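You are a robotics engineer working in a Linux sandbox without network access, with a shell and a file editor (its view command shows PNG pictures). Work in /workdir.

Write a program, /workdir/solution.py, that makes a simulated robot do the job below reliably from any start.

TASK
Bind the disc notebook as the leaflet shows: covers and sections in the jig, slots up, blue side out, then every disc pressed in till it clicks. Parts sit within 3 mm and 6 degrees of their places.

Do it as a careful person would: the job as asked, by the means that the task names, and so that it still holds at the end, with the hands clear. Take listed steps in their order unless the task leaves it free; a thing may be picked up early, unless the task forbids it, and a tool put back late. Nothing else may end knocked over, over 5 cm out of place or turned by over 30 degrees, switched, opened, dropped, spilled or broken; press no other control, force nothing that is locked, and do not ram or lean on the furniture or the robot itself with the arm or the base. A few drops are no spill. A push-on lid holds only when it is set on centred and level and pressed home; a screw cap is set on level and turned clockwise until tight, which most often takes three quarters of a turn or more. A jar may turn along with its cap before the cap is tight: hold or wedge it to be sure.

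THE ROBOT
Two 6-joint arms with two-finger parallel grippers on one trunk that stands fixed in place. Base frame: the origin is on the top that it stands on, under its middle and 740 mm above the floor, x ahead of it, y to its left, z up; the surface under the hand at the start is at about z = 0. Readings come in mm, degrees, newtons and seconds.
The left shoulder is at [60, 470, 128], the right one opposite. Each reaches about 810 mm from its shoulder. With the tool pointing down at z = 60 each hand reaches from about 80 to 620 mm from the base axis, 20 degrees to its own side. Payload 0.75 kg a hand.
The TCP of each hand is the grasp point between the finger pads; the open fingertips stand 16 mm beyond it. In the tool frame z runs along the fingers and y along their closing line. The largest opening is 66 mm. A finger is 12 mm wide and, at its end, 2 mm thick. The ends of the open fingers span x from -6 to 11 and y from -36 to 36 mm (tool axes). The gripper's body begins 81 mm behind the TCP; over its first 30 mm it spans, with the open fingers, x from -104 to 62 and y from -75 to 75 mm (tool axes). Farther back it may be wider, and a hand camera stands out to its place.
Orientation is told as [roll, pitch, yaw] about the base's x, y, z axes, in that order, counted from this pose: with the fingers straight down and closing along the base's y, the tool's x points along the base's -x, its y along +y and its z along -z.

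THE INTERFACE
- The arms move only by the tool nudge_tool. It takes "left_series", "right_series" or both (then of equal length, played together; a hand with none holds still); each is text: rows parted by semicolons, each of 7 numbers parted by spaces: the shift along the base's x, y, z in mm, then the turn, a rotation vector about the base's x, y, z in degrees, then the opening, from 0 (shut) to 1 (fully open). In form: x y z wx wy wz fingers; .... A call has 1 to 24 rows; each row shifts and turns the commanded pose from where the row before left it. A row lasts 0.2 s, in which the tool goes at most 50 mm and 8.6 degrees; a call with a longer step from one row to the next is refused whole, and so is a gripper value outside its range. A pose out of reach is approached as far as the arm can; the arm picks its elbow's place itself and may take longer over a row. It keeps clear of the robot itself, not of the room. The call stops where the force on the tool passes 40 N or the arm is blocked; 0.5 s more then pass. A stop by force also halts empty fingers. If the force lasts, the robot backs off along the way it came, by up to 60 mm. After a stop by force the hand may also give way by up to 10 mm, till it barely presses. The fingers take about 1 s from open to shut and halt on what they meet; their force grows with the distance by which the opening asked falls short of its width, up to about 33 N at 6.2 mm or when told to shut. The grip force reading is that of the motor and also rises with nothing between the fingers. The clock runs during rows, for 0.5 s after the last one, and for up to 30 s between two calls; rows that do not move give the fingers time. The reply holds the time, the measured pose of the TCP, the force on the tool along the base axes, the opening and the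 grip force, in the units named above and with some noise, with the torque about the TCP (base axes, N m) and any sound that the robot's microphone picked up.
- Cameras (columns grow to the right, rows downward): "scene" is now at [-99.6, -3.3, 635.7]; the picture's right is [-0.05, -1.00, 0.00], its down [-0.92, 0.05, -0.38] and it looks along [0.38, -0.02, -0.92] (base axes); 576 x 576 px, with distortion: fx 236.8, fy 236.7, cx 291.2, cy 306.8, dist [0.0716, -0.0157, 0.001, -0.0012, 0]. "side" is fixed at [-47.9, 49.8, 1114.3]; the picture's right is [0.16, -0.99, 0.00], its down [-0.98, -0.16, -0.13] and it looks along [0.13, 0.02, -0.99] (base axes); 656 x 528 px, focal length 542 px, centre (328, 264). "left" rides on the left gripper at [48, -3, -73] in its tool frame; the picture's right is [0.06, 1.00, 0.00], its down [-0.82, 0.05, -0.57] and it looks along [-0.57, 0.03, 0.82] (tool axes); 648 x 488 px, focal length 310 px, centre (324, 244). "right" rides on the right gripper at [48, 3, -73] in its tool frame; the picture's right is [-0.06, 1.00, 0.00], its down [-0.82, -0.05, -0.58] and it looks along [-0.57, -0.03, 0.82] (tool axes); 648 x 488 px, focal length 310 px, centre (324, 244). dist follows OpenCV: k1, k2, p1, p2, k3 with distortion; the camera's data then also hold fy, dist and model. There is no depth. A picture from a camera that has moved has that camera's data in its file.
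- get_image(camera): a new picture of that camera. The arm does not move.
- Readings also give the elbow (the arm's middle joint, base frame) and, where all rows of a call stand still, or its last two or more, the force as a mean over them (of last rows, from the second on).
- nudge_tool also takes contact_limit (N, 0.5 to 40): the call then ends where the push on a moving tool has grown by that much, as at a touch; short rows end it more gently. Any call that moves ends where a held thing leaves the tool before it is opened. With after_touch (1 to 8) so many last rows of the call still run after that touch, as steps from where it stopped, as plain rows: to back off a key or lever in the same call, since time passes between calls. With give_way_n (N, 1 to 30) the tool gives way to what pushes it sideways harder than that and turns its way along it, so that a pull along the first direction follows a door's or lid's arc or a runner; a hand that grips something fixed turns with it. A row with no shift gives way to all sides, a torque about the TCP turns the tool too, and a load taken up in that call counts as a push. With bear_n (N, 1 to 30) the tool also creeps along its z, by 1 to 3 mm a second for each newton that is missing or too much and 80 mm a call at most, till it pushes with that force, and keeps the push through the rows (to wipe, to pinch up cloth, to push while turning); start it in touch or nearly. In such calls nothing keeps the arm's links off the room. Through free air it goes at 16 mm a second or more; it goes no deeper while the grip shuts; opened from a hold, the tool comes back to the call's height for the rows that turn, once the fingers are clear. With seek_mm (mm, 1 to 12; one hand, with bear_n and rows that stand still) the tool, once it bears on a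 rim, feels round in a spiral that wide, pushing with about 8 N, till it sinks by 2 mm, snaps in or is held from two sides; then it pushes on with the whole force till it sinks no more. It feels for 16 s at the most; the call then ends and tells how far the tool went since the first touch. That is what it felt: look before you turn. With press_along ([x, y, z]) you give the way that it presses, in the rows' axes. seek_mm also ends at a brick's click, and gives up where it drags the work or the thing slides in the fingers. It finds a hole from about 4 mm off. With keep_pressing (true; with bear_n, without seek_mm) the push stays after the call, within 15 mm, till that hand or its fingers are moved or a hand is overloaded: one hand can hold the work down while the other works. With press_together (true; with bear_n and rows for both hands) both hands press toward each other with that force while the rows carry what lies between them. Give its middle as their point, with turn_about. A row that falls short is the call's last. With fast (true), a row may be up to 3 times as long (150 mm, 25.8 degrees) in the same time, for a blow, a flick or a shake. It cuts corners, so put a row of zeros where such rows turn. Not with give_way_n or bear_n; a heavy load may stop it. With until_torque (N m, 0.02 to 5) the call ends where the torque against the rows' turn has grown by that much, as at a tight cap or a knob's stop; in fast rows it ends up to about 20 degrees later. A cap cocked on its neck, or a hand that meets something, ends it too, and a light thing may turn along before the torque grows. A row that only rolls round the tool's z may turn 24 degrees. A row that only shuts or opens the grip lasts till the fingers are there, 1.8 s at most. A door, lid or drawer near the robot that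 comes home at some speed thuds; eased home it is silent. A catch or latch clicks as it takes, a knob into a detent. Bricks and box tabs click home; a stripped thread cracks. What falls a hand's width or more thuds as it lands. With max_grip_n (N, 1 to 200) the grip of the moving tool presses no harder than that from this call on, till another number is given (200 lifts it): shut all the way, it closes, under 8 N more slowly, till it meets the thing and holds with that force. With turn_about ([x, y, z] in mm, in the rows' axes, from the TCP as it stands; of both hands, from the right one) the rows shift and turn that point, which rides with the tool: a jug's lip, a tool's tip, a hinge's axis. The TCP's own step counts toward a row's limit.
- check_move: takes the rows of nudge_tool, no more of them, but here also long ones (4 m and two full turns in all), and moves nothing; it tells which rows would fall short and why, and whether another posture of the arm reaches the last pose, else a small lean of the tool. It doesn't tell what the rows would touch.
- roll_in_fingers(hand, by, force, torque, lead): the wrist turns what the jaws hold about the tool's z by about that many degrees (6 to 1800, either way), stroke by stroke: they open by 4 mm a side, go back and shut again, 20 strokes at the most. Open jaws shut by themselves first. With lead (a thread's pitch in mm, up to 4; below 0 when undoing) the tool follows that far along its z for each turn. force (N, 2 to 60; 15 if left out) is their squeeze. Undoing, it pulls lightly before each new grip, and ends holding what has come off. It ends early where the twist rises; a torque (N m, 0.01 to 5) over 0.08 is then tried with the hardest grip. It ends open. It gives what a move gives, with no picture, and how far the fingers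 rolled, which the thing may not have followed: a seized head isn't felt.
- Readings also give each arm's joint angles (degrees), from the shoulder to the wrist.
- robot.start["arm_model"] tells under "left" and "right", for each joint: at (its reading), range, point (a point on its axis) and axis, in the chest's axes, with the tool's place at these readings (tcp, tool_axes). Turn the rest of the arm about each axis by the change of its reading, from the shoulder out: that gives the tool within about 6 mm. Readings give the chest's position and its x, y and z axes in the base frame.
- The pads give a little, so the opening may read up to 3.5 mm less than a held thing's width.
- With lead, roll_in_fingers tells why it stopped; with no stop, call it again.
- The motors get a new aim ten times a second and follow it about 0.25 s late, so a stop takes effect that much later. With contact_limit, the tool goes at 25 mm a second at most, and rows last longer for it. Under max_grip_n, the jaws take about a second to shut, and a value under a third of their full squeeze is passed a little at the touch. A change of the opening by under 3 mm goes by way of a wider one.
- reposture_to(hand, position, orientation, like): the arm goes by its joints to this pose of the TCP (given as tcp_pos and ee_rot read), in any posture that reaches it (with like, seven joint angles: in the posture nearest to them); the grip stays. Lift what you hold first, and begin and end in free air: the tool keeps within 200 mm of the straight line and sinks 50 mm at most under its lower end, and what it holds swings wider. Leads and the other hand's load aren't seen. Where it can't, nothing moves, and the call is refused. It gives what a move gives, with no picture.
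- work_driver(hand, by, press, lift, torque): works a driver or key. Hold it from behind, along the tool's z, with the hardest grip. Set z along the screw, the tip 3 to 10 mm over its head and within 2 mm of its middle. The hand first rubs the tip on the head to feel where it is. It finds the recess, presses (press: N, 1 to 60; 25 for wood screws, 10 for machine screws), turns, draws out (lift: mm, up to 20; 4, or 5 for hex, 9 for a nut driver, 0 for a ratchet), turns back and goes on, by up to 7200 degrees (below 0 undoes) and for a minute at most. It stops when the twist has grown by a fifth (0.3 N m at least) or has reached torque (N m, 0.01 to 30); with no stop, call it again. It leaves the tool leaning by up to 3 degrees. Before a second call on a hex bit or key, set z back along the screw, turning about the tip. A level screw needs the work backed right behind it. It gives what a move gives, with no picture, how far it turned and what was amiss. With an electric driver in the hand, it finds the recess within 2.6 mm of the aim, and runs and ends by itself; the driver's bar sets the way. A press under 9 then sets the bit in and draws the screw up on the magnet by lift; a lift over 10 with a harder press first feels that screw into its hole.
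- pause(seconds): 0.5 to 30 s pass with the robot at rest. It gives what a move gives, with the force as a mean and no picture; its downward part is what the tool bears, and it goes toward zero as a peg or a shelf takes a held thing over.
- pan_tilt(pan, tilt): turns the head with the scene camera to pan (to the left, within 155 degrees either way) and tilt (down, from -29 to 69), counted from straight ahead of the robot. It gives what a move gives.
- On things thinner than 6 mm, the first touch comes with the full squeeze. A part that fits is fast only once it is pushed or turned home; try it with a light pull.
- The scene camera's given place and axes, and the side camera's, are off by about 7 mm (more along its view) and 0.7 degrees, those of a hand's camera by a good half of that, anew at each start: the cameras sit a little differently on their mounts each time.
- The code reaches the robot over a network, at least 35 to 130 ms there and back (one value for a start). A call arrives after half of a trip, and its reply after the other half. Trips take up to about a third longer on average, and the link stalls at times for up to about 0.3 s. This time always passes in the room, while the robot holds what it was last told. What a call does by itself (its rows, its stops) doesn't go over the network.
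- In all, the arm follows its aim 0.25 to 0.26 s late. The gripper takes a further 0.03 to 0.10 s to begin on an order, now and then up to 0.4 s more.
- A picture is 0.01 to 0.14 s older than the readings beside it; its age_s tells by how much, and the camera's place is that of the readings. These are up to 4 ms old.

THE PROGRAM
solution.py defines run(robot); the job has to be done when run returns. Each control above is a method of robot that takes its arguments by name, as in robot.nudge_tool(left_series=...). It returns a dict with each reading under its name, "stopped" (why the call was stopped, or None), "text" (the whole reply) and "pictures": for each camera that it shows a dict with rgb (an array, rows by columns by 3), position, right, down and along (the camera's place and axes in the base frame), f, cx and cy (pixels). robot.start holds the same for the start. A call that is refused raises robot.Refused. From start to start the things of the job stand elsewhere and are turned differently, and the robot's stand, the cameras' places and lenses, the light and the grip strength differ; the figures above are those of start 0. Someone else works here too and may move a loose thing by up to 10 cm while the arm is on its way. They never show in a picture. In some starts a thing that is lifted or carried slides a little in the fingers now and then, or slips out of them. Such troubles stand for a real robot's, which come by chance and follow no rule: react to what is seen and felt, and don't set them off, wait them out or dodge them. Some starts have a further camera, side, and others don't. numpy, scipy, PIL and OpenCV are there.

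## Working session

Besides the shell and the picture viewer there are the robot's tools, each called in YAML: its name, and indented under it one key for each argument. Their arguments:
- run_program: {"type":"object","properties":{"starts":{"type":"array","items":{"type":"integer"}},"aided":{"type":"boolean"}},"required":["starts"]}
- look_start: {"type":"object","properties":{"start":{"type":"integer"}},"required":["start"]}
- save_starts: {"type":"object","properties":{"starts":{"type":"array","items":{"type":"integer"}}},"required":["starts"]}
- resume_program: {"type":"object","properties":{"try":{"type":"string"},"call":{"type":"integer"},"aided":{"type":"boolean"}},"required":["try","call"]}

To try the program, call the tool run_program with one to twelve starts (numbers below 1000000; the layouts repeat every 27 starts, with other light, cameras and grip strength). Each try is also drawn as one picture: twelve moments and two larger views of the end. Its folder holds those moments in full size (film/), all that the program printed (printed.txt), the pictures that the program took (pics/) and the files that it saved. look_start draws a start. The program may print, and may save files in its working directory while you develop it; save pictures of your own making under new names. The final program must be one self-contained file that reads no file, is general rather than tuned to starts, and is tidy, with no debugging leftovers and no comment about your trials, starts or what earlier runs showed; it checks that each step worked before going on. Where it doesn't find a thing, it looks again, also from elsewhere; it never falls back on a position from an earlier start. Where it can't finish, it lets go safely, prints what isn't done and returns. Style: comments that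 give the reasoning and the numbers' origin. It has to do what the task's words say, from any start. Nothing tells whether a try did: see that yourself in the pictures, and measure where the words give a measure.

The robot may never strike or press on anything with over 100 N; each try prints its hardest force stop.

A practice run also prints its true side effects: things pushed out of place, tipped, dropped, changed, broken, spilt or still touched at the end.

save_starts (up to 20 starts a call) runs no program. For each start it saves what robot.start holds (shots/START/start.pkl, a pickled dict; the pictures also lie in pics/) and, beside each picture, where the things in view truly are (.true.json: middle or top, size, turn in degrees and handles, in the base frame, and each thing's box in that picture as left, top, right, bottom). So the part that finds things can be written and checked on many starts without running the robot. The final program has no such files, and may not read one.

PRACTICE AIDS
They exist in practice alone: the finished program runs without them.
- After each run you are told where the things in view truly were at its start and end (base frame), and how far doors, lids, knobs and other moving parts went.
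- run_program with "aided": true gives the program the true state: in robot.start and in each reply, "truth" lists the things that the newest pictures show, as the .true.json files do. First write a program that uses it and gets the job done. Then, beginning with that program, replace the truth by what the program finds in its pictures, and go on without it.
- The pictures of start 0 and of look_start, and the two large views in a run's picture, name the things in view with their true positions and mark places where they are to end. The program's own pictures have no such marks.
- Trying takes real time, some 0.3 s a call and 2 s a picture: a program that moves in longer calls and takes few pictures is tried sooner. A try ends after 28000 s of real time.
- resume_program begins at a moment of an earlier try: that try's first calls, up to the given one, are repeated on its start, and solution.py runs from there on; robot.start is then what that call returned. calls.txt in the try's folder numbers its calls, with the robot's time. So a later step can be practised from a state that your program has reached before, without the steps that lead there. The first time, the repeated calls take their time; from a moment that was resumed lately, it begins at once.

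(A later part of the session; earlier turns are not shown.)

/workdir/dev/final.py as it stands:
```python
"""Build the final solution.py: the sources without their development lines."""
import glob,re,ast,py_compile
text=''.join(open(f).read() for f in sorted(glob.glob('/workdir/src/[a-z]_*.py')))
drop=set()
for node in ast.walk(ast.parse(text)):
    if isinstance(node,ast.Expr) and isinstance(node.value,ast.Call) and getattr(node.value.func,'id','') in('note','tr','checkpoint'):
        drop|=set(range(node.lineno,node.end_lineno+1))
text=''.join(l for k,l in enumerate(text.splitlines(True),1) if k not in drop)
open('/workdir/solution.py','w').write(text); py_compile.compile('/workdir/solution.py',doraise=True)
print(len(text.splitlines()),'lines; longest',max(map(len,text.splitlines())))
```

View /workdir/pics/z.png

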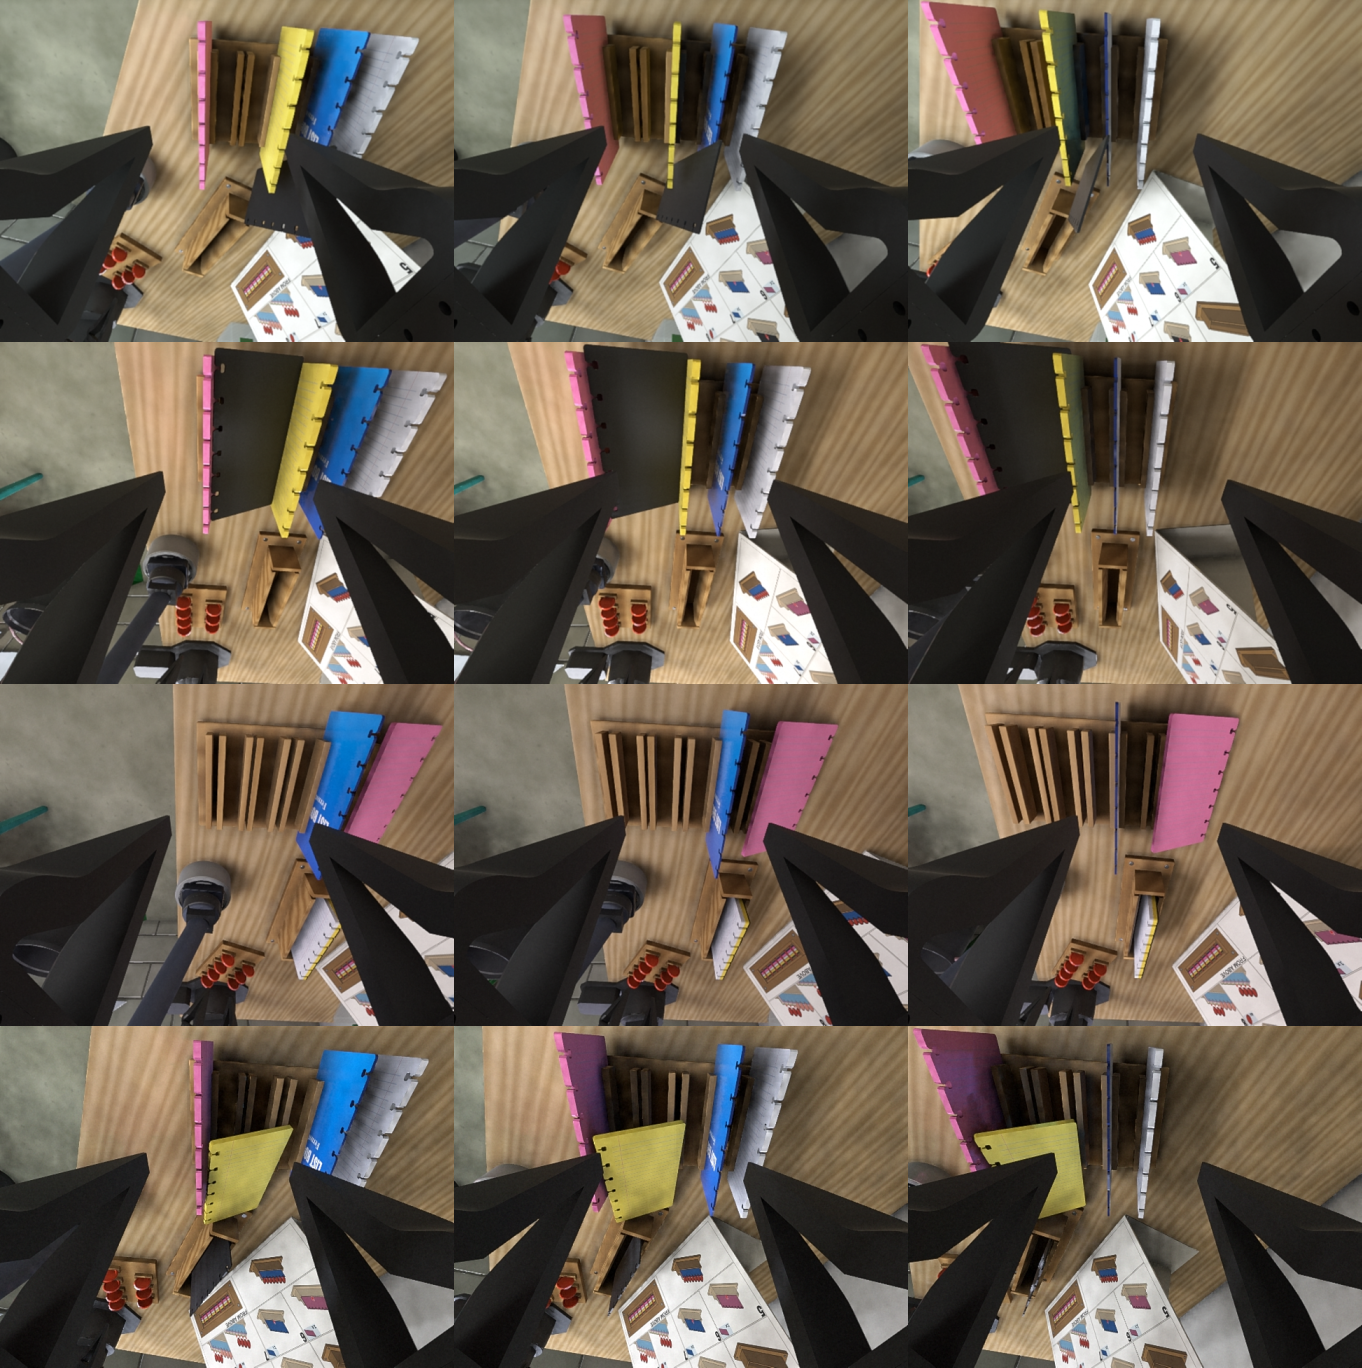

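```bash
cd /workdir && cp dev/final_032.py solution.py && python3 dev/final.py && diff solution.py dev/final_032.py && echo same && wc -l src/*.py && ls runs | tail -20
```

```text
1675 lines; longest 120
same
  530 src/a_core.py
  117 src/b_things.py
  280 src/c_scene.py
   86 src/d_calib.py
  139 src/e_job.py
  290 src/f_sheets.py
  261 src/g_discs.py
   13 src/z_run.py
 1716 total
032_start6008
032_start6010
032_start6012
032_start6014
032_start6016
032_start6017
032_start6019
032_start6020
033_start100
033_start101
033_start102
033_start103
033_start105
033_start106
033_start107
033_start108
033_start109
033_start110
033_start111
033_start112
```

```bash
cd /workdir && cat src/a_core.py src/b_things.py
```

```text
"""Bind the disc notebook: five sheets from the rack into the jig, then seven discs into their notches.

The head finds the jig, the rack and the disc stand. The arms' readings are off by more than a notch
allows (about 2 mm), so each arm is first calibrated by looking at the jig from several poses.
The hand on the rack's side then stacks the sheets, from the black cover to the blue one, while the
other hand's camera watches. That other hand then presses the discs in, each until it is heard to
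click. Every part is sighted afresh before it is gripped, and checked once it is in place.
"""
import contextlib
import itertools
from collections import namedtuple

import cv2
import numpy as np
from scipy.optimize import least_squares, linear_sum_assignment
from scipy.spatial import ConvexHull


class Unfinished(Exception):
    """A step could not be done; the message says which."""


class Blocked(Unfinished):
    """A move through what should have been free air was stopped."""


class Slipped(Unfinished):
    """What the hand held has left it."""


# ------------------------------------------------------------------ geometry
# Millimetres and degrees throughout. A pose is a 4 x 4 matrix.

def turn(vector):
    return cv2.Rodrigues(np.radians(np.asarray(vector, float)))[0]


def turn_of(R):
    """Rotation vector of R (not meant for half turns)."""
    axis = np.array([R[2, 1] - R[1, 2], R[0, 2] - R[2, 0], R[1, 0] - R[0, 1]]) / 2
    sine = np.linalg.norm(axis)
    return axis * (np.degrees(np.arctan2(sine, (np.trace(R) - 1) / 2)) / max(sine, 1e-12))


def pose(position=(0, 0, 0), R=None):
    T = np.eye(4)
    T[:3, 3] = position
    if R is not None:
        T[:3, :3] = R
    return T


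def upright(x, y, z, yaw):
    return pose((x, y, z), turn((0, 0, yaw)))


def twist(x):
    return pose(x[:3], turn(x[3:]))


def inverse(T):
    return pose(-T[:3, :3].T @ T[:3, 3], T[:3, :3].T)


def carry(T, points):
    return np.asarray(points, float) @ T[:3, :3].T + T[:3, 3]


def gap(A, B):
    """Shift and turn, in the outer frame, that take pose A to pose B."""
    return np.r_[B[:3, 3] - A[:3, 3], turn_of(B[:3, :3] @ A[:3, :3].T)]


def shifted(T, x):
    """Pose T shifted, and turned about its own origin, in the outer frame."""
    return pose(T[:3, 3] + x[:3], turn(x[3:]) @ T[:3, :3] if len(x) > 3 else T[:3, :3])


def raised(T, dz):
    return shifted(T, (0, 0, dz))


def yaw_of(T):
    return np.degrees(np.arctan2(T[1, 0], T[0, 0]))


def unit(v):
    v = np.asarray(v, float)
    return v / np.maximum(np.linalg.norm(v, axis=-1, keepdims=True), 1e-12)


def lattice(xs, ys, zs):
    return np.array(list(itertools.product(xs, ys, zs)), float)


def tool_pose(position, ahead, lean=0.0):
    """Fingers down with the camera looking toward `ahead`; `lean` swings the fingers that way too."""
    x = -unit([ahead[0], ahead[1], 0])
    z = np.array([0, 0, -1.0])
    y = np.cross(z, x)
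    return pose(position, turn(-lean * y) @ np.column_stack([x, y, z]))


def tips_at(position, ahead, lean=0.0):
    """The same, but with the middle of the fingertips at `position`."""
    return tool_pose(position, ahead, lean) @ pose((-PAD_X, 0, -TIP))


# ---------------------------------------------------------------------- arms

JOINTS = [0, 1, 3, 4, 5, 6]         # the third of the seven listed joints is a dummy
FULL_OPENING = 66.0
TIP = 16.0                          # the fingertips stand this far beyond the TCP
PAD_X = 2.7                         # the middle of the fingertip, along the tool's x
# Both in degrees for each joint, measured as the lag behind the aim in slow moves there and back:
# half the difference, and the mean for each mm that a degree of the joint lifts the tool.
DEAD_BAND = np.array([0.3, 0.68, 0.5, 0.18, 0.16, 0.25])
SAG = np.array([0, 0.105, 0.085, 0, 0, 0])


class Link:
    """The robot's interface, with the newest readings."""

    def __init__(self, robot):
        self.robot = robot
        self.now = robot.start
        self.clicks = 0

    def call(self, name, **arguments):
        reply = getattr(self.robot, name)(**arguments)
        self.clicks += any(word in str(reply.get('heard')) for word in ('snap', 'click'))
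        if 'left_tcp_pos' in reply:
            self.now = reply
        return reply

    def picture(self, camera):
        return self.call('get_image', camera=camera)['pictures'][camera]


class Arm:
    """One arm, commanded in true poses.

    Two errors lie between a command and the fingers. Friction leaves each joint short of its
    aim by a dead band, which the readings show and `move` adds in advance. The joints' zeros are
    off, which only pictures show; `adjust` fills in `zeros` and `mount`.
    """

    def __init__(self, link, side):
        self.link, self.side = link, side
        start = link.now
        model = start['arm_model'][side]
        chest = pose(start['chest position'], np.array(start['chest axes']).T)
        self.at = np.array(model['at'])[JOINTS]
        self.limits = np.array(model['range'])[JOINTS]
        self.points = carry(chest, np.array(model['point'])[JOINTS])
        self.axes = unit(np.array(model['axis'])[JOINTS] @ chest[:3, :3].T)
        left, _, right = np.linalg.svd(np.array(model['tool_axes']).T)
        self.tool_at = chest @ pose(model['tcp'], left @ right)
        self.zeros = np.zeros(6)
        self.mount = self.fitted_mount = inverse(self.read_pose()) @ camera_pose(start['pictures'][side])
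        self.opening = FULL_OPENING
        self.held_width = 0.0
        # The motors' aim is plan + sag + slack. `bias` is the learnt part of the sag, and `slack`
        # swings across the dead band with the joint's direction.
        self.plan = self.joints()
        self.aim = self.joints()
        self.bias, self.slack = np.zeros(6), np.zeros(6)
        self.anchored = False

    def reading(self, name):
        return self.link.now[f'{self.side}_{name}']

    def read_pose(self):
        roll, pitch, yaw = self.reading('ee_rot')
        R = turn((0, 0, yaw)) @ turn((0, pitch, 0)) @ turn((roll, 0, 0)) @ np.diag([-1.0, 1, -1])
        return pose(self.reading('tcp_pos'), R)

    def chain(self, q):
        """Tool pose and Jacobian (per degree) at joint angles q."""
        T, points, axes = np.eye(4), [], []
        for axis, point, angle in zip(self.axes, self.points, q - self.at):
            points.append(carry(T, point))
            axes.append(T[:3, :3] @ axis)
            R = turn(axis * angle)
            T = T @ pose(point - R @ point, R)
        T = T @ self.tool_at
        return T, np.vstack([np.radians(np.cross(axes, T[:3, 3] - np.array(points))).T, np.array(axes).T])

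    def solve(self, T, q, low=-np.inf, high=np.inf):
        """Joint angles for tool pose T, on the same branch as q. At a bound, the tool's direction gives way."""
        q = np.clip(q, low, high)
        weights = np.array([1, 1, 1, 0.5, 0.5, 0.5])
        for _ in range(40):
            now, jacobian = self.chain(q)
            jacobian, miss = jacobian * weights[:, None], gap(now, T) * weights
            for _ in range(3):
                step = np.linalg.solve(jacobian.T @ jacobian + 1e-4 * np.eye(6), jacobian.T @ miss)
                held = ((q <= low) & (step < 0)) | ((q >= high) & (step > 0))
                if not held.any():
                    break
                jacobian[:, held] = 0
            largest = np.abs(step).max()
            q = np.clip(q + step * min(1.0, 15 / max(largest, 1e-9)), low, high)
            if largest < 1e-3:
                break
        return q

    def joints_for(self, T):
        """The joint readings for a true tool pose, 4 degrees inside the limits and with the elbow bent."""
        low, high = (self.limits + (4, -4)).T
        low[2] = 28.0       # the arm is straight at about 9
        return self.solve(T, self.plan + self.zeros, low + self.zeros, high + self.zeros) - self.zeros

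    def joints(self):
        # The pose is read more finely than the joint angles, so these are worked out from it.
        return self.solve(self.read_pose(), np.array(self.reading('joint angles'))[JOINTS])

    def pose(self):
        return self.chain(self.joints() + self.zeros)[0]

    def reaches(self, T):
        return np.abs(gap(self.chain(self.joints_for(T) + self.zeros)[0], T)).max() < 0.1

    def loaded(self, q):
        """The aim under which the arm sags to joint angles q."""
        return q + self.bias + SAG * self.chain(q)[1][2]

    def anchor(self):
        """Set the motors' aim outright, in free air: rows only shift it, from a start that no reading tells."""
        T = raised(self.read_pose(), 6)     # about the sag
        try:
            self.link.call('reposture_to', hand=self.side, position=T[:3, 3].tolist(),
                           orientation=list(self.reading('ee_rot')), like=list(self.reading('joint angles')))
        except self.link.robot.Refused:
            return
        self.plan, self.slack, self.anchored = self.joints(), np.zeros(6), True
        self.aim = self.solve(T, self.plan)

    def rows(self, steps):
        text = '; '.join(' '.join(f'{v:.3f}' for v in (*step, self.opening / FULL_OPENING)) for step in steps)
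        return {f'{self.side}_series': text}

    def clears(self, T):
        """Whether the robot would let the hand go to a pose: it stops short of its own body."""
        step = gap(self.chain(self.aim)[0], self.chain(self.loaded(self.joints_for(T)))[0])
        return 'fall short' not in self.link.call('check_move', **self.rows([step]))['text']

    def send(self, aims):
        """Play a list of joint aims as rows. Returns False if the call was stopped or fell short."""
        steps, last = [], self.chain(self.aim)[0]
        for aim in aims:
            T = self.chain(aim)[0]
            step = gap(last, T)
            parts = int(max(np.linalg.norm(step[:3]) / 49, np.linalg.norm(step[3:]) / 8.4)) + 1
            steps += [step / parts] * parts
            last = T
        self.aim = aims[-1]
        for first in range(0, len(steps), 24):
            reply = self.link.call('nudge_tool', **self.rows(steps[first:first + 24]))
            done = not reply['stopped'] and 'out of reach' not in reply['text']
            if not done:
                # A stop puts the aim on the reading; a row that falls short leaves it where it got to.
                self.plan, self.slack, self.anchored = self.joints(), np.zeros(6), False
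                self.aim = self.plan if reply['stopped'] else self.loaded(self.plan)
                break
        if self.reading('opening') < 0.4 * self.held_width or (self.held_width and 'left the tool' in reply['text']):
            # The robot may tell of the loss only in the next call and stop that, so it is one that stands still.
            self.grip(12)
            raise Slipped(f'a part slipped out of the {self.side} hand')
        return done

    def aim_for(self, q):
        """The next aim on a planned path; a joint that turns back crosses its dead band first."""
        self.slack = np.clip(self.slack + 8 * (q - self.plan), -DEAD_BAND, DEAD_BAND)
        self.plan = q
        return self.loaded(q) + self.slack

    def planned(self):
        return self.chain(self.plan + self.zeros)[0]

    def line(self, goal, step):
        """Aims for a straight line to a true tool pose, eased at both ends."""
        here = self.planned()
        whole = gap(here, goal)
        count = int(1.3 * max(np.linalg.norm(whole[:3]) / step, np.linalg.norm(whole[3:]) / 7)) + 2
        parts = np.arange(1, count + 1) / count
        return [self.aim_for(self.joints_for(shifted(here, whole * part)))
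                for part in 0.4 * parts + 0.3 * (1 - np.cos(np.pi * parts))]

    def push(self, *goals, step):
        """Go through true tool poses, `step` mm a row at most. Returns False if the call ended early."""
        aims = [aim for goal in goals for aim in self.line(goal, step)]
        return self.send(aims + aims[-1:])

    def learn(self, share):
        """In free air, what the joints are short of the plan is more sag, of 2 degrees at most."""
        self.bias = np.clip(self.bias + share * (self.plan - self.joints()), -2, 2)

    def move(self, *goals, step=30.0):
        """Go through true tool poses in free air."""
        if not self.push(*goals, step=step):
            raise Blocked(f'the {self.side} hand was stopped on its way')
        self.learn(np.where(np.abs(self.slack) == DEAD_BAND, 0.7, 0.4))
        if not self.anchored and self.pose()[2, 3] > 190:
            self.anchor()

    def settle(self, goal, within=0.7):
        """Go to a pose exactly, in free air, ready to go on downward.

        A joint's lag repeats only if it always comes in from the same side, so each try backs
        every joint off by a quarter degree and brings it in again, slowly. Height may be three
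        times as far off as `within`.
        """
        q = self.joints_for(goal)
        down = np.linalg.solve(self.chain(q)[1], [0, 0, -1, 0, 0, 0])
        way = np.where(down < 0, -1, 1)
        back = q - 0.25 * way - 2 * down
        for gain in (1.0, 0.6, 0.5, 0.5, 0.5, 0.5):
            aims = self.line(self.chain(back + self.zeros)[0], 20)
            self.plan, self.slack = q, way * DEAD_BAND
            first, last = self.loaded(back) - self.slack, self.loaded(q) + self.slack
            done = self.send(aims + list(np.linspace(first, last, 6)) + [last])
            miss = gap(self.pose(), self.planned())
            if not done or (gain < 1 and np.linalg.norm(miss[:3]) > 8):
                raise Blocked(f'something held the {self.side} hand back')
            if np.linalg.norm(miss[:3] * (1, 1, 1 / 3)) < within and np.linalg.norm(miss[3:]) < 0.3 + 0.3 * within:
                return
            self.learn(gain)

    def lower(self, goal, step=6.0):
        """Go down to a pose where something may be in the way. Returns False if the hand is held up.

        The arm gives about 1 mm per newton, so stages of 18 mm keep the force low; in free air it
        ends up to 6 mm off.
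        """
        start = self.planned()
        whole = gap(start, goal)
        stages = int(np.linalg.norm(whole[:3]) / 18) + 1
        for part in np.arange(1, stages + 1) / stages:
            if not self.push(shifted(start, whole * part), step=step):
                return False
            if self.pose()[2, 3] - self.planned()[2, 3] > 8:
                return False
        return True

    def grip(self, opening):
        self.opening, self.held_width = opening, 0.0
        self.send([self.aim] * 3)
        return self.reading('opening')

    def take(self, thickness):
        """Shut the fingers and say whether they hold something this thick (the pads give up to 3.5 mm)."""
        width = self.grip(0)
        if max(0.6, thickness - 3.5) <= width <= thickness + 1:
            self.held_width = width
        return self.held_width > 0

    def finger_corners(self):
        """The corners of the two tapering fingers as they stand now, in the tool frame."""
        half = self.reading('opening') / 2
        return [np.array([(x, s * (half + y), z) for xs, ys, z in FINGER_SECTIONS for x in xs for y in ys])
                for s in (1, -1)]

    def solids(self):
        """What this hand hides from another camera."""
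        return placed(self.pose(), [solid(corners) for corners in self.finger_corners()] + [GRIPPER_BODY])

    def look(self):
        """A picture from the hand's camera, placed by the calibrated arm, with the fingers masked."""
        view = View(self.link.picture(self.side), self.pose() @ self.mount)
        mask = np.zeros(view.hidden.shape, np.uint8)
        for corners in self.finger_corners():
            pixels = view.project(carry(self.pose(), corners))
            cv2.fillConvexPoly(mask, cv2.convexHull(np.round(pixels).astype(np.int32)), 1)
        view.hidden = cv2.dilate(mask, np.ones((9, 9))) > 0
        return view


# ------------------------------------------------------------------ pictures

def camera_pose(picture):
    left, _, right = np.linalg.svd(np.column_stack([picture[k] for k in ('right', 'down', 'along')]))
    return pose(picture['position'], left @ right)


class View:
    """A picture with its camera. `hidden` marks pixels that must not be used."""

    def __init__(self, picture, T=None):
        self.T = camera_pose(picture) if T is None else T
        self.focal = np.array([picture['f'], picture.get('fy', picture['f'])])
        self.centre = np.array([picture['cx'], picture['cy']]) - 0.5
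        self.rgb = np.asarray(picture['rgb'])
        if picture.get('dist') is not None and np.any(picture['dist']):
            K = np.array([[self.focal[0], 0, self.centre[0]], [0, self.focal[1], self.centre[1]], [0, 0, 1]])
            self.rgb = cv2.undistort(self.rgb, K, np.array(picture['dist'], float))
        # The root evens out contrast between lit and shaded parts.
        self.soft = cv2.GaussianBlur(np.sqrt(self.rgb.astype(np.float32)), (0, 0), 0.6)
        self.hidden = np.zeros(self.rgb.shape[:2], bool)

    def project(self, points):
        local = (points - self.T[:3, 3]) @ self.T[:3, :3]
        return local[..., :2] / np.maximum(local[..., 2:], 1.0) * self.focal + self.centre

    def shows(self, pixels, margin=3):
        height, width = self.hidden.shape
        inside = (pixels > margin).all(-1) & (pixels < [width - 1 - margin, height - 1 - margin]).all(-1)
        return inside & ~at_pixels(self.hidden, pixels)


def at_pixels(image, pixels):
    columns = np.clip(pixels[..., 0] + 0.5, 0, image.shape[1] - 1).astype(np.intp)
    rows = np.clip(pixels[..., 1] + 0.5, 0, image.shape[0] - 1).astype(np.intp)
    return image[rows, columns]


def between_pixels(image, pixels):
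    pixels = pixels.astype(np.float32)
    return cv2.remap(image, pixels[..., 0], pixels[..., 1], cv2.INTER_LINEAR, borderMode=cv2.BORDER_REPLICATE)


def solid(corners):
    """A convex body as the planes that bound it."""
    return np.unique(np.round(ConvexHull(np.array(corners, float)).equations, 5), axis=0)


def box(xs, ys, zs):
    return solid(list(itertools.product(xs, ys, zs)))


def ring(radius, sides):
    """Corners of a closed polygon in the xy plane that stands for a circle."""
    angles = np.linspace(0, 2 * np.pi, sides + 1)
    return radius * (1 + 3.3 / sides ** 2) * np.column_stack([np.cos(angles), np.sin(angles), 0 * angles])


def path(corners):
    return list(zip(corners, corners[1:]))


def placed(T, solids):
    return [planes @ inverse(T) for planes in solids]


def blocked(points, eye, solids):
    """Which points are hidden from the eye. The solids shrink a little so as not to hide their own edges."""
    result = np.zeros(len(points), bool)
    for planes in solids:
        height = points @ planes[:, :3].T + planes[:, 3] + 0.2
        slope = (eye - points) @ planes[:, :3].T
        crossing = -height / np.where(np.abs(slope) < 1e-9, 1e-9, slope)
        enters = np.where(slope <= -1e-9, crossing, 0).max(1)
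        leaves = np.where(slope > -1e-9, crossing, 1).min(1)
        result |= np.maximum(enters, 0) < np.minimum(leaves, 1)
    return result


class Shape:
    """A thing's edges, as points with directions, and the solids that make it up."""

    def __init__(self, edges, solids=(), spacing=4.0):
        points, directions, labels = [], [], []
        for label, (a, b) in enumerate(np.array(edges, float)):
            count = max(2, min(int(np.linalg.norm(b - a) / spacing), 32))
            points += [a + (b - a) * (k + 1) / (count + 1) for k in range(count)]
            directions += [unit(b - a)] * count
            labels += [label] * count
        self.points, self.directions, self.labels = np.array(points), np.array(directions), np.array(labels)
        self.solids = list(solids)

    def outline(self, view, T, others=()):
        """The edge points that this view shows: their numbers, pixels and normals in the picture."""
        points = carry(T, self.points)
        pixels = view.project(points)
        seen = np.flatnonzero(view.shows(pixels))
        seen = seen[~blocked(points[seen], view.T[:3, 3], placed(T, self.solids) + list(others))]
        along = view.project(points[seen] + self.directions[seen] @ T[:3, :3].T) - pixels[seen]
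        return seen, pixels[seen], unit(along[:, ::-1] * [1, -1])


def find_edges(view, pixels, normals, reach):
    """Offset along each normal to the strongest edge nearby, and that edge's contrast."""
    offsets = np.arange(-reach - 1, reach + 1.01, 0.5)
    line = pixels[:, None] + normals[:, None] * offsets[:, None]
    sideways = (normals[:, ::-1] * [1, -1])[:, None]
    profile = sum(between_pixels(view.soft, line + k * sideways) for k in (-1.5, 0, 1.5)) / 3
    slope, offsets = np.linalg.norm(profile[:, 2:] - profile[:, :-2], axis=2), offsets[1:-1]
    peak = (slope[:, 1:-1] >= slope[:, 2:]) & (slope[:, 1:-1] > slope[:, :-2])
    best = np.argmax(peak * slope[:, 1:-1] * np.exp(-(offsets[1:-1] / reach) ** 2), 1)
    each = np.arange(len(pixels))
    before, top, after = (slope[each, best + k] for k in range(3))
    vertex = 0.25 * (before - after) / np.minimum(before - 2 * top + after, -1e-6)
    return offsets[best + 1] + np.clip(vertex, -0.5, 0.5), top * peak[each, best]


Fit = namedtuple('Fit', 'T share covariance')


def track(views, shape, T, spread, reaches=(6, 4, 3, 2, 2), others=(), prior=None):
    """Fit a shape's pose to the edges in the views.

    `spread` is how far the pose may lie from `prior` (by default the first guess T), along and
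    about the shape's own axes. The fit holds the pose, the share of edge points that met an edge,
    and the pose's covariance on those axes for edges that are good to a pixel.
    """
    prior = T if prior is None else prior
    stiffness = 1 / np.asarray(spread, float) ** 2
    for reach in reaches:
        matches = []
        for view in views:
            seen, pixels, normals = shape.outline(view, T, others)
            if len(seen):
                offsets, contrast = find_edges(view, pixels, normals, reach)
                matches.append((view, shape.points[seen], pixels + normals * offsets[:, None], normals, contrast))
        if not matches:
            return Fit(T, 0.0, np.diag(1 / stiffness))
        contrast = np.concatenate([m[4] for m in matches])

        def misses(at):
            return np.concatenate([((v.project(carry(at, p)) - q) * n).sum(1) for v, p, q, n, _ in matches])

        for _ in range(4):
            miss = misses(T)
            jacobian = np.array([misses(T @ twist(1e-3 * e)) - miss for e in np.eye(6)]).T / 1e-3
            # Faint edges (wood grain) count little, and far ones hardly at all.
            weight = np.clip(contrast / 0.6, 0, 1) ** 2 / (1 + (3 * miss / reach) ** 2) ** 2
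            drift = gap(np.eye(4), inverse(prior) @ T)
            covariance = np.linalg.inv(jacobian.T @ (jacobian * weight[:, None]) + np.diag(stiffness))
            T = T @ twist(-covariance @ (jacobian.T @ (weight * miss) + stiffness * drift))
    return Fit(T, float(np.mean((np.abs(misses(T)) < 0.8) & (contrast > 0.25))), covariance)

# -------------------------------------------------------------------- things
# Sizes are measured on the parts themselves. The jig's frame lies on the table under its middle:
# x along the slot, y across it, z up.

PLATE = (125.0, 45.0, 10.0)         # half length, half width and top of the jig's base plate
SLOT = (89.8, 12.6, 53.0)           # half length, half width and top of the slot's straight part
MOUTH = (94.7, 17.5, 65.5)          # the same where the lead-ins end, at the jig's top
WALL = (101.6, 24.5)                # half length and half width over the walls
SCREWS = np.array([(a * 114.2, b * 31.9, 11.6) for a in (1, -1) for b in (1, -1)])
SCREW_RADIUS = 4.0
FLOOR = 12.0                        # the slot's floor

SHEET_HALF, SHEET_HEIGHT = 89.0, 100.0
NOTCHES = 25.0 * np.arange(-3, 4)   # the seven slots along a sheet's top edge
# The leaflet's steps 2 to 6, from the back of the notebook to its front, with their thickness.
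SHEETS = {'black': 2.0, 'yellow': 6.0, 'white': 6.0, 'pink': 6.0, 'blue': 2.0}
TOP = FLOOR + SHEET_HEIGHT          # the sheets' top edges, in the jig and in the rack alike
RACK_PITCH = 45.0                   # the spacing of the rack's bays
RACK_PLATE = (69.5, 114.5, 11.0)    # half length, half width and top of the rack's base plate
FIN = (59.6, 7.75, 41.5)            # half length, width and top of the fins, which stand 1 mm off their sheet

DISC_RADIUS, DISC_THICKNESS = 18.0, 5.0
DISC_HEIGHT, SEAT = 32.0, TOP + 7   # a disc's middle in the stand, and at the bottom of a notch
# The stand's pockets: a row of four and a row of three, with the discs' axes along the rows.
POCKETS = np.array([(x, -35.0, DISC_HEIGHT) for x in (-60, -20, 20, 60)]
                   + [(x, 35.0, DISC_HEIGHT) for x in (-40, 0, 40)])
STAND = (84.7, 62.0, 12.0)          # half length, half width and top of the stand's plate
FRAME = ((8.0, 20.0), (3.2, 15.8))  # half width and half length of a pocket's frame, outside and inside
FRAME_TOP = 21.0


def jig_shape():
    (px, py, pz), (sx, sy, sz), (mx, my, top), (wx, wy) = PLATE, SLOT, MOUTH, WALL
    edges, solids = [], [box((-px, px), (-py, py), (0, pz))]
    for a in (1, -1):
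        solids.append(solid([(a * x, y, z) for y in (wy, -wy)
                             for x, z in ((sx, pz), (wx, pz), (wx, top), (mx, top), (sx, sz))]))
        solids.append(solid([(x, a * y, z) for x in (sx, -sx)
                             for y, z in ((sy, pz), (wy, pz), (wy, top), (my, top), (sy, sz))]))
        edges += [[(a * x, -y, z), (a * x, y, z)]
                  for x, y, z in (PLATE, (wx, wy, top), (mx, wy, top), (wx, wy, pz), (sx, wy, sz))]
        edges += [[(-x, a * y, z), (x, a * y, z)] for x, y, z in (PLATE, (sx, wy, top), (sx, my, top), (wx, wy, pz))]
        for b in (1, -1):
            corners = [(wx, wy, pz), (wx, wy, top), (mx, wy, top), (sx, wy, sz), (sx, wy, top), (sx, my, top),
                       SLOT, (sx, sy, sz - 20)]
            edges += path(np.array(corners) * (a, b, 1))
    for screw in SCREWS:
        edges += path(screw + ring(SCREW_RADIUS, 8))
    return Shape(edges, solids)


def finger_shape():
    """The outline of the open fingers, in the tool frame: tip, far edge and near edge."""
    edges = []
    for s in (-1, 1):
        edges += [[(7.75, s * 33, TIP), (-2.3, s * 33, TIP)], [(-2.3, s * 33, TIP), (-9.5, s * 33, TIP - 45)],
                  [(7.75, s * 34, TIP), (13.5, s * 39.3, TIP - 22)]]
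    return Shape(edges, spacing=1.0)


def sheet_parts(colour, middle=0.0, top=0.0):
    """A sheet's edges and solids, with the middle of its slotted edge at y = middle and z = top."""
    faces, bottom = (middle - SHEETS[colour] / 2, middle + SHEETS[colour] / 2), top - SHEET_HEIGHT
    edges, stops = [], np.r_[-SHEET_HALF, NOTCHES, SHEET_HALF]
    for y in faces:
        edges += [[(a + 1, y, top), (b - 1, y, top)] for a, b in zip(stops, stops[1:])]
        edges += path([(-SHEET_HALF, y, top - 3), (-SHEET_HALF, y, bottom), (SHEET_HALF, y, bottom),
                       (SHEET_HALF, y, top - 3)])
    return edges, [box((-SHEET_HALF, SHEET_HALF), faces, (bottom, top))]


def block_parts(blocks):
    """The top outlines and the solids of boxes, each given by its spans along x, y and z."""
    edges = [edge for xs, ys, zs in blocks for edge in path(lattice(xs, ys, zs[1:])[[0, 1, 3, 2, 0]].tolist())]
    return edges, [box(*block) for block in blocks]


def rack_shape(bays, colours):
    """The rack (bays: each colour's bay number) with the sheets of the given colours in it."""
    (px, py, pz), (fx, width, fz) = RACK_PLATE, FIN
    blocks = [((-px, px), (-py, py), (0, pz))]
    for colour, side in itertools.product(bays, (1, -1)):
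        inner = RACK_PITCH * bays[colour] + side * (SHEETS[colour] / 2 + 1)
        blocks.append(((-fx, fx), (inner, inner + side * width), (pz, fz)))
    edges, solids = block_parts(blocks)
    for colour in colours:
        sheet_edges, sheet_solids = sheet_parts(colour, RACK_PITCH * bays[colour], TOP)
        solids += sheet_solids
        if SHEETS[colour] > 3:      # the thin covers lean by 2 degrees, to either side
            edges += sheet_edges
    return Shape(edges, solids, spacing=5.0)


def disc_solid(T):
    """A disc about the x axis of a pose."""
    circle, half = np.roll(ring(DISC_RADIUS, 16), 1, axis=1), (DISC_THICKNESS / 2, 0, 0)
    return solid(carry(T, np.r_[circle + half, circle - half]))


def stand_shape(pockets):
    """The stand, with discs in the given pockets."""
    px, py, pz = STAND
    frames = [((x - a, x + a), (y - b, y + b), (pz, FRAME_TOP)) for x, y, _ in POCKETS for a, b in FRAME]
    edges, solids = block_parts([((-px, px), (-py, py), (0, pz))] + frames)
    return Shape(edges, solids + [disc_solid(pose(middle)) for middle in POCKETS[pockets]])


JIG = jig_shape()
DISC_CROWN = lattice([0], (-8, -4, 0, 4, 8), (11, 14))           # points within a disc, clear of the stand
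SHEET = {colour: Shape(*sheet_parts(colour), spacing=3.0) for colour in SHEETS}
TABS = lattice(np.r_[-84, NOTCHES[1:] - 12.5, 84], [0], [0])      # a sheet's top edge between its notches
FINGERS = finger_shape()
# A finger's extent along the tool's x, and outward from its pad, at its tip and at its root.
FINGER_SECTIONS = [((-2.3, 7.75), (0, 1.5), TIP), ((-25, 29), (0, 21), TIP - 80)]
GRIPPER_BODY = box((-104, 75), (-75, 75), (-220, -70))
```

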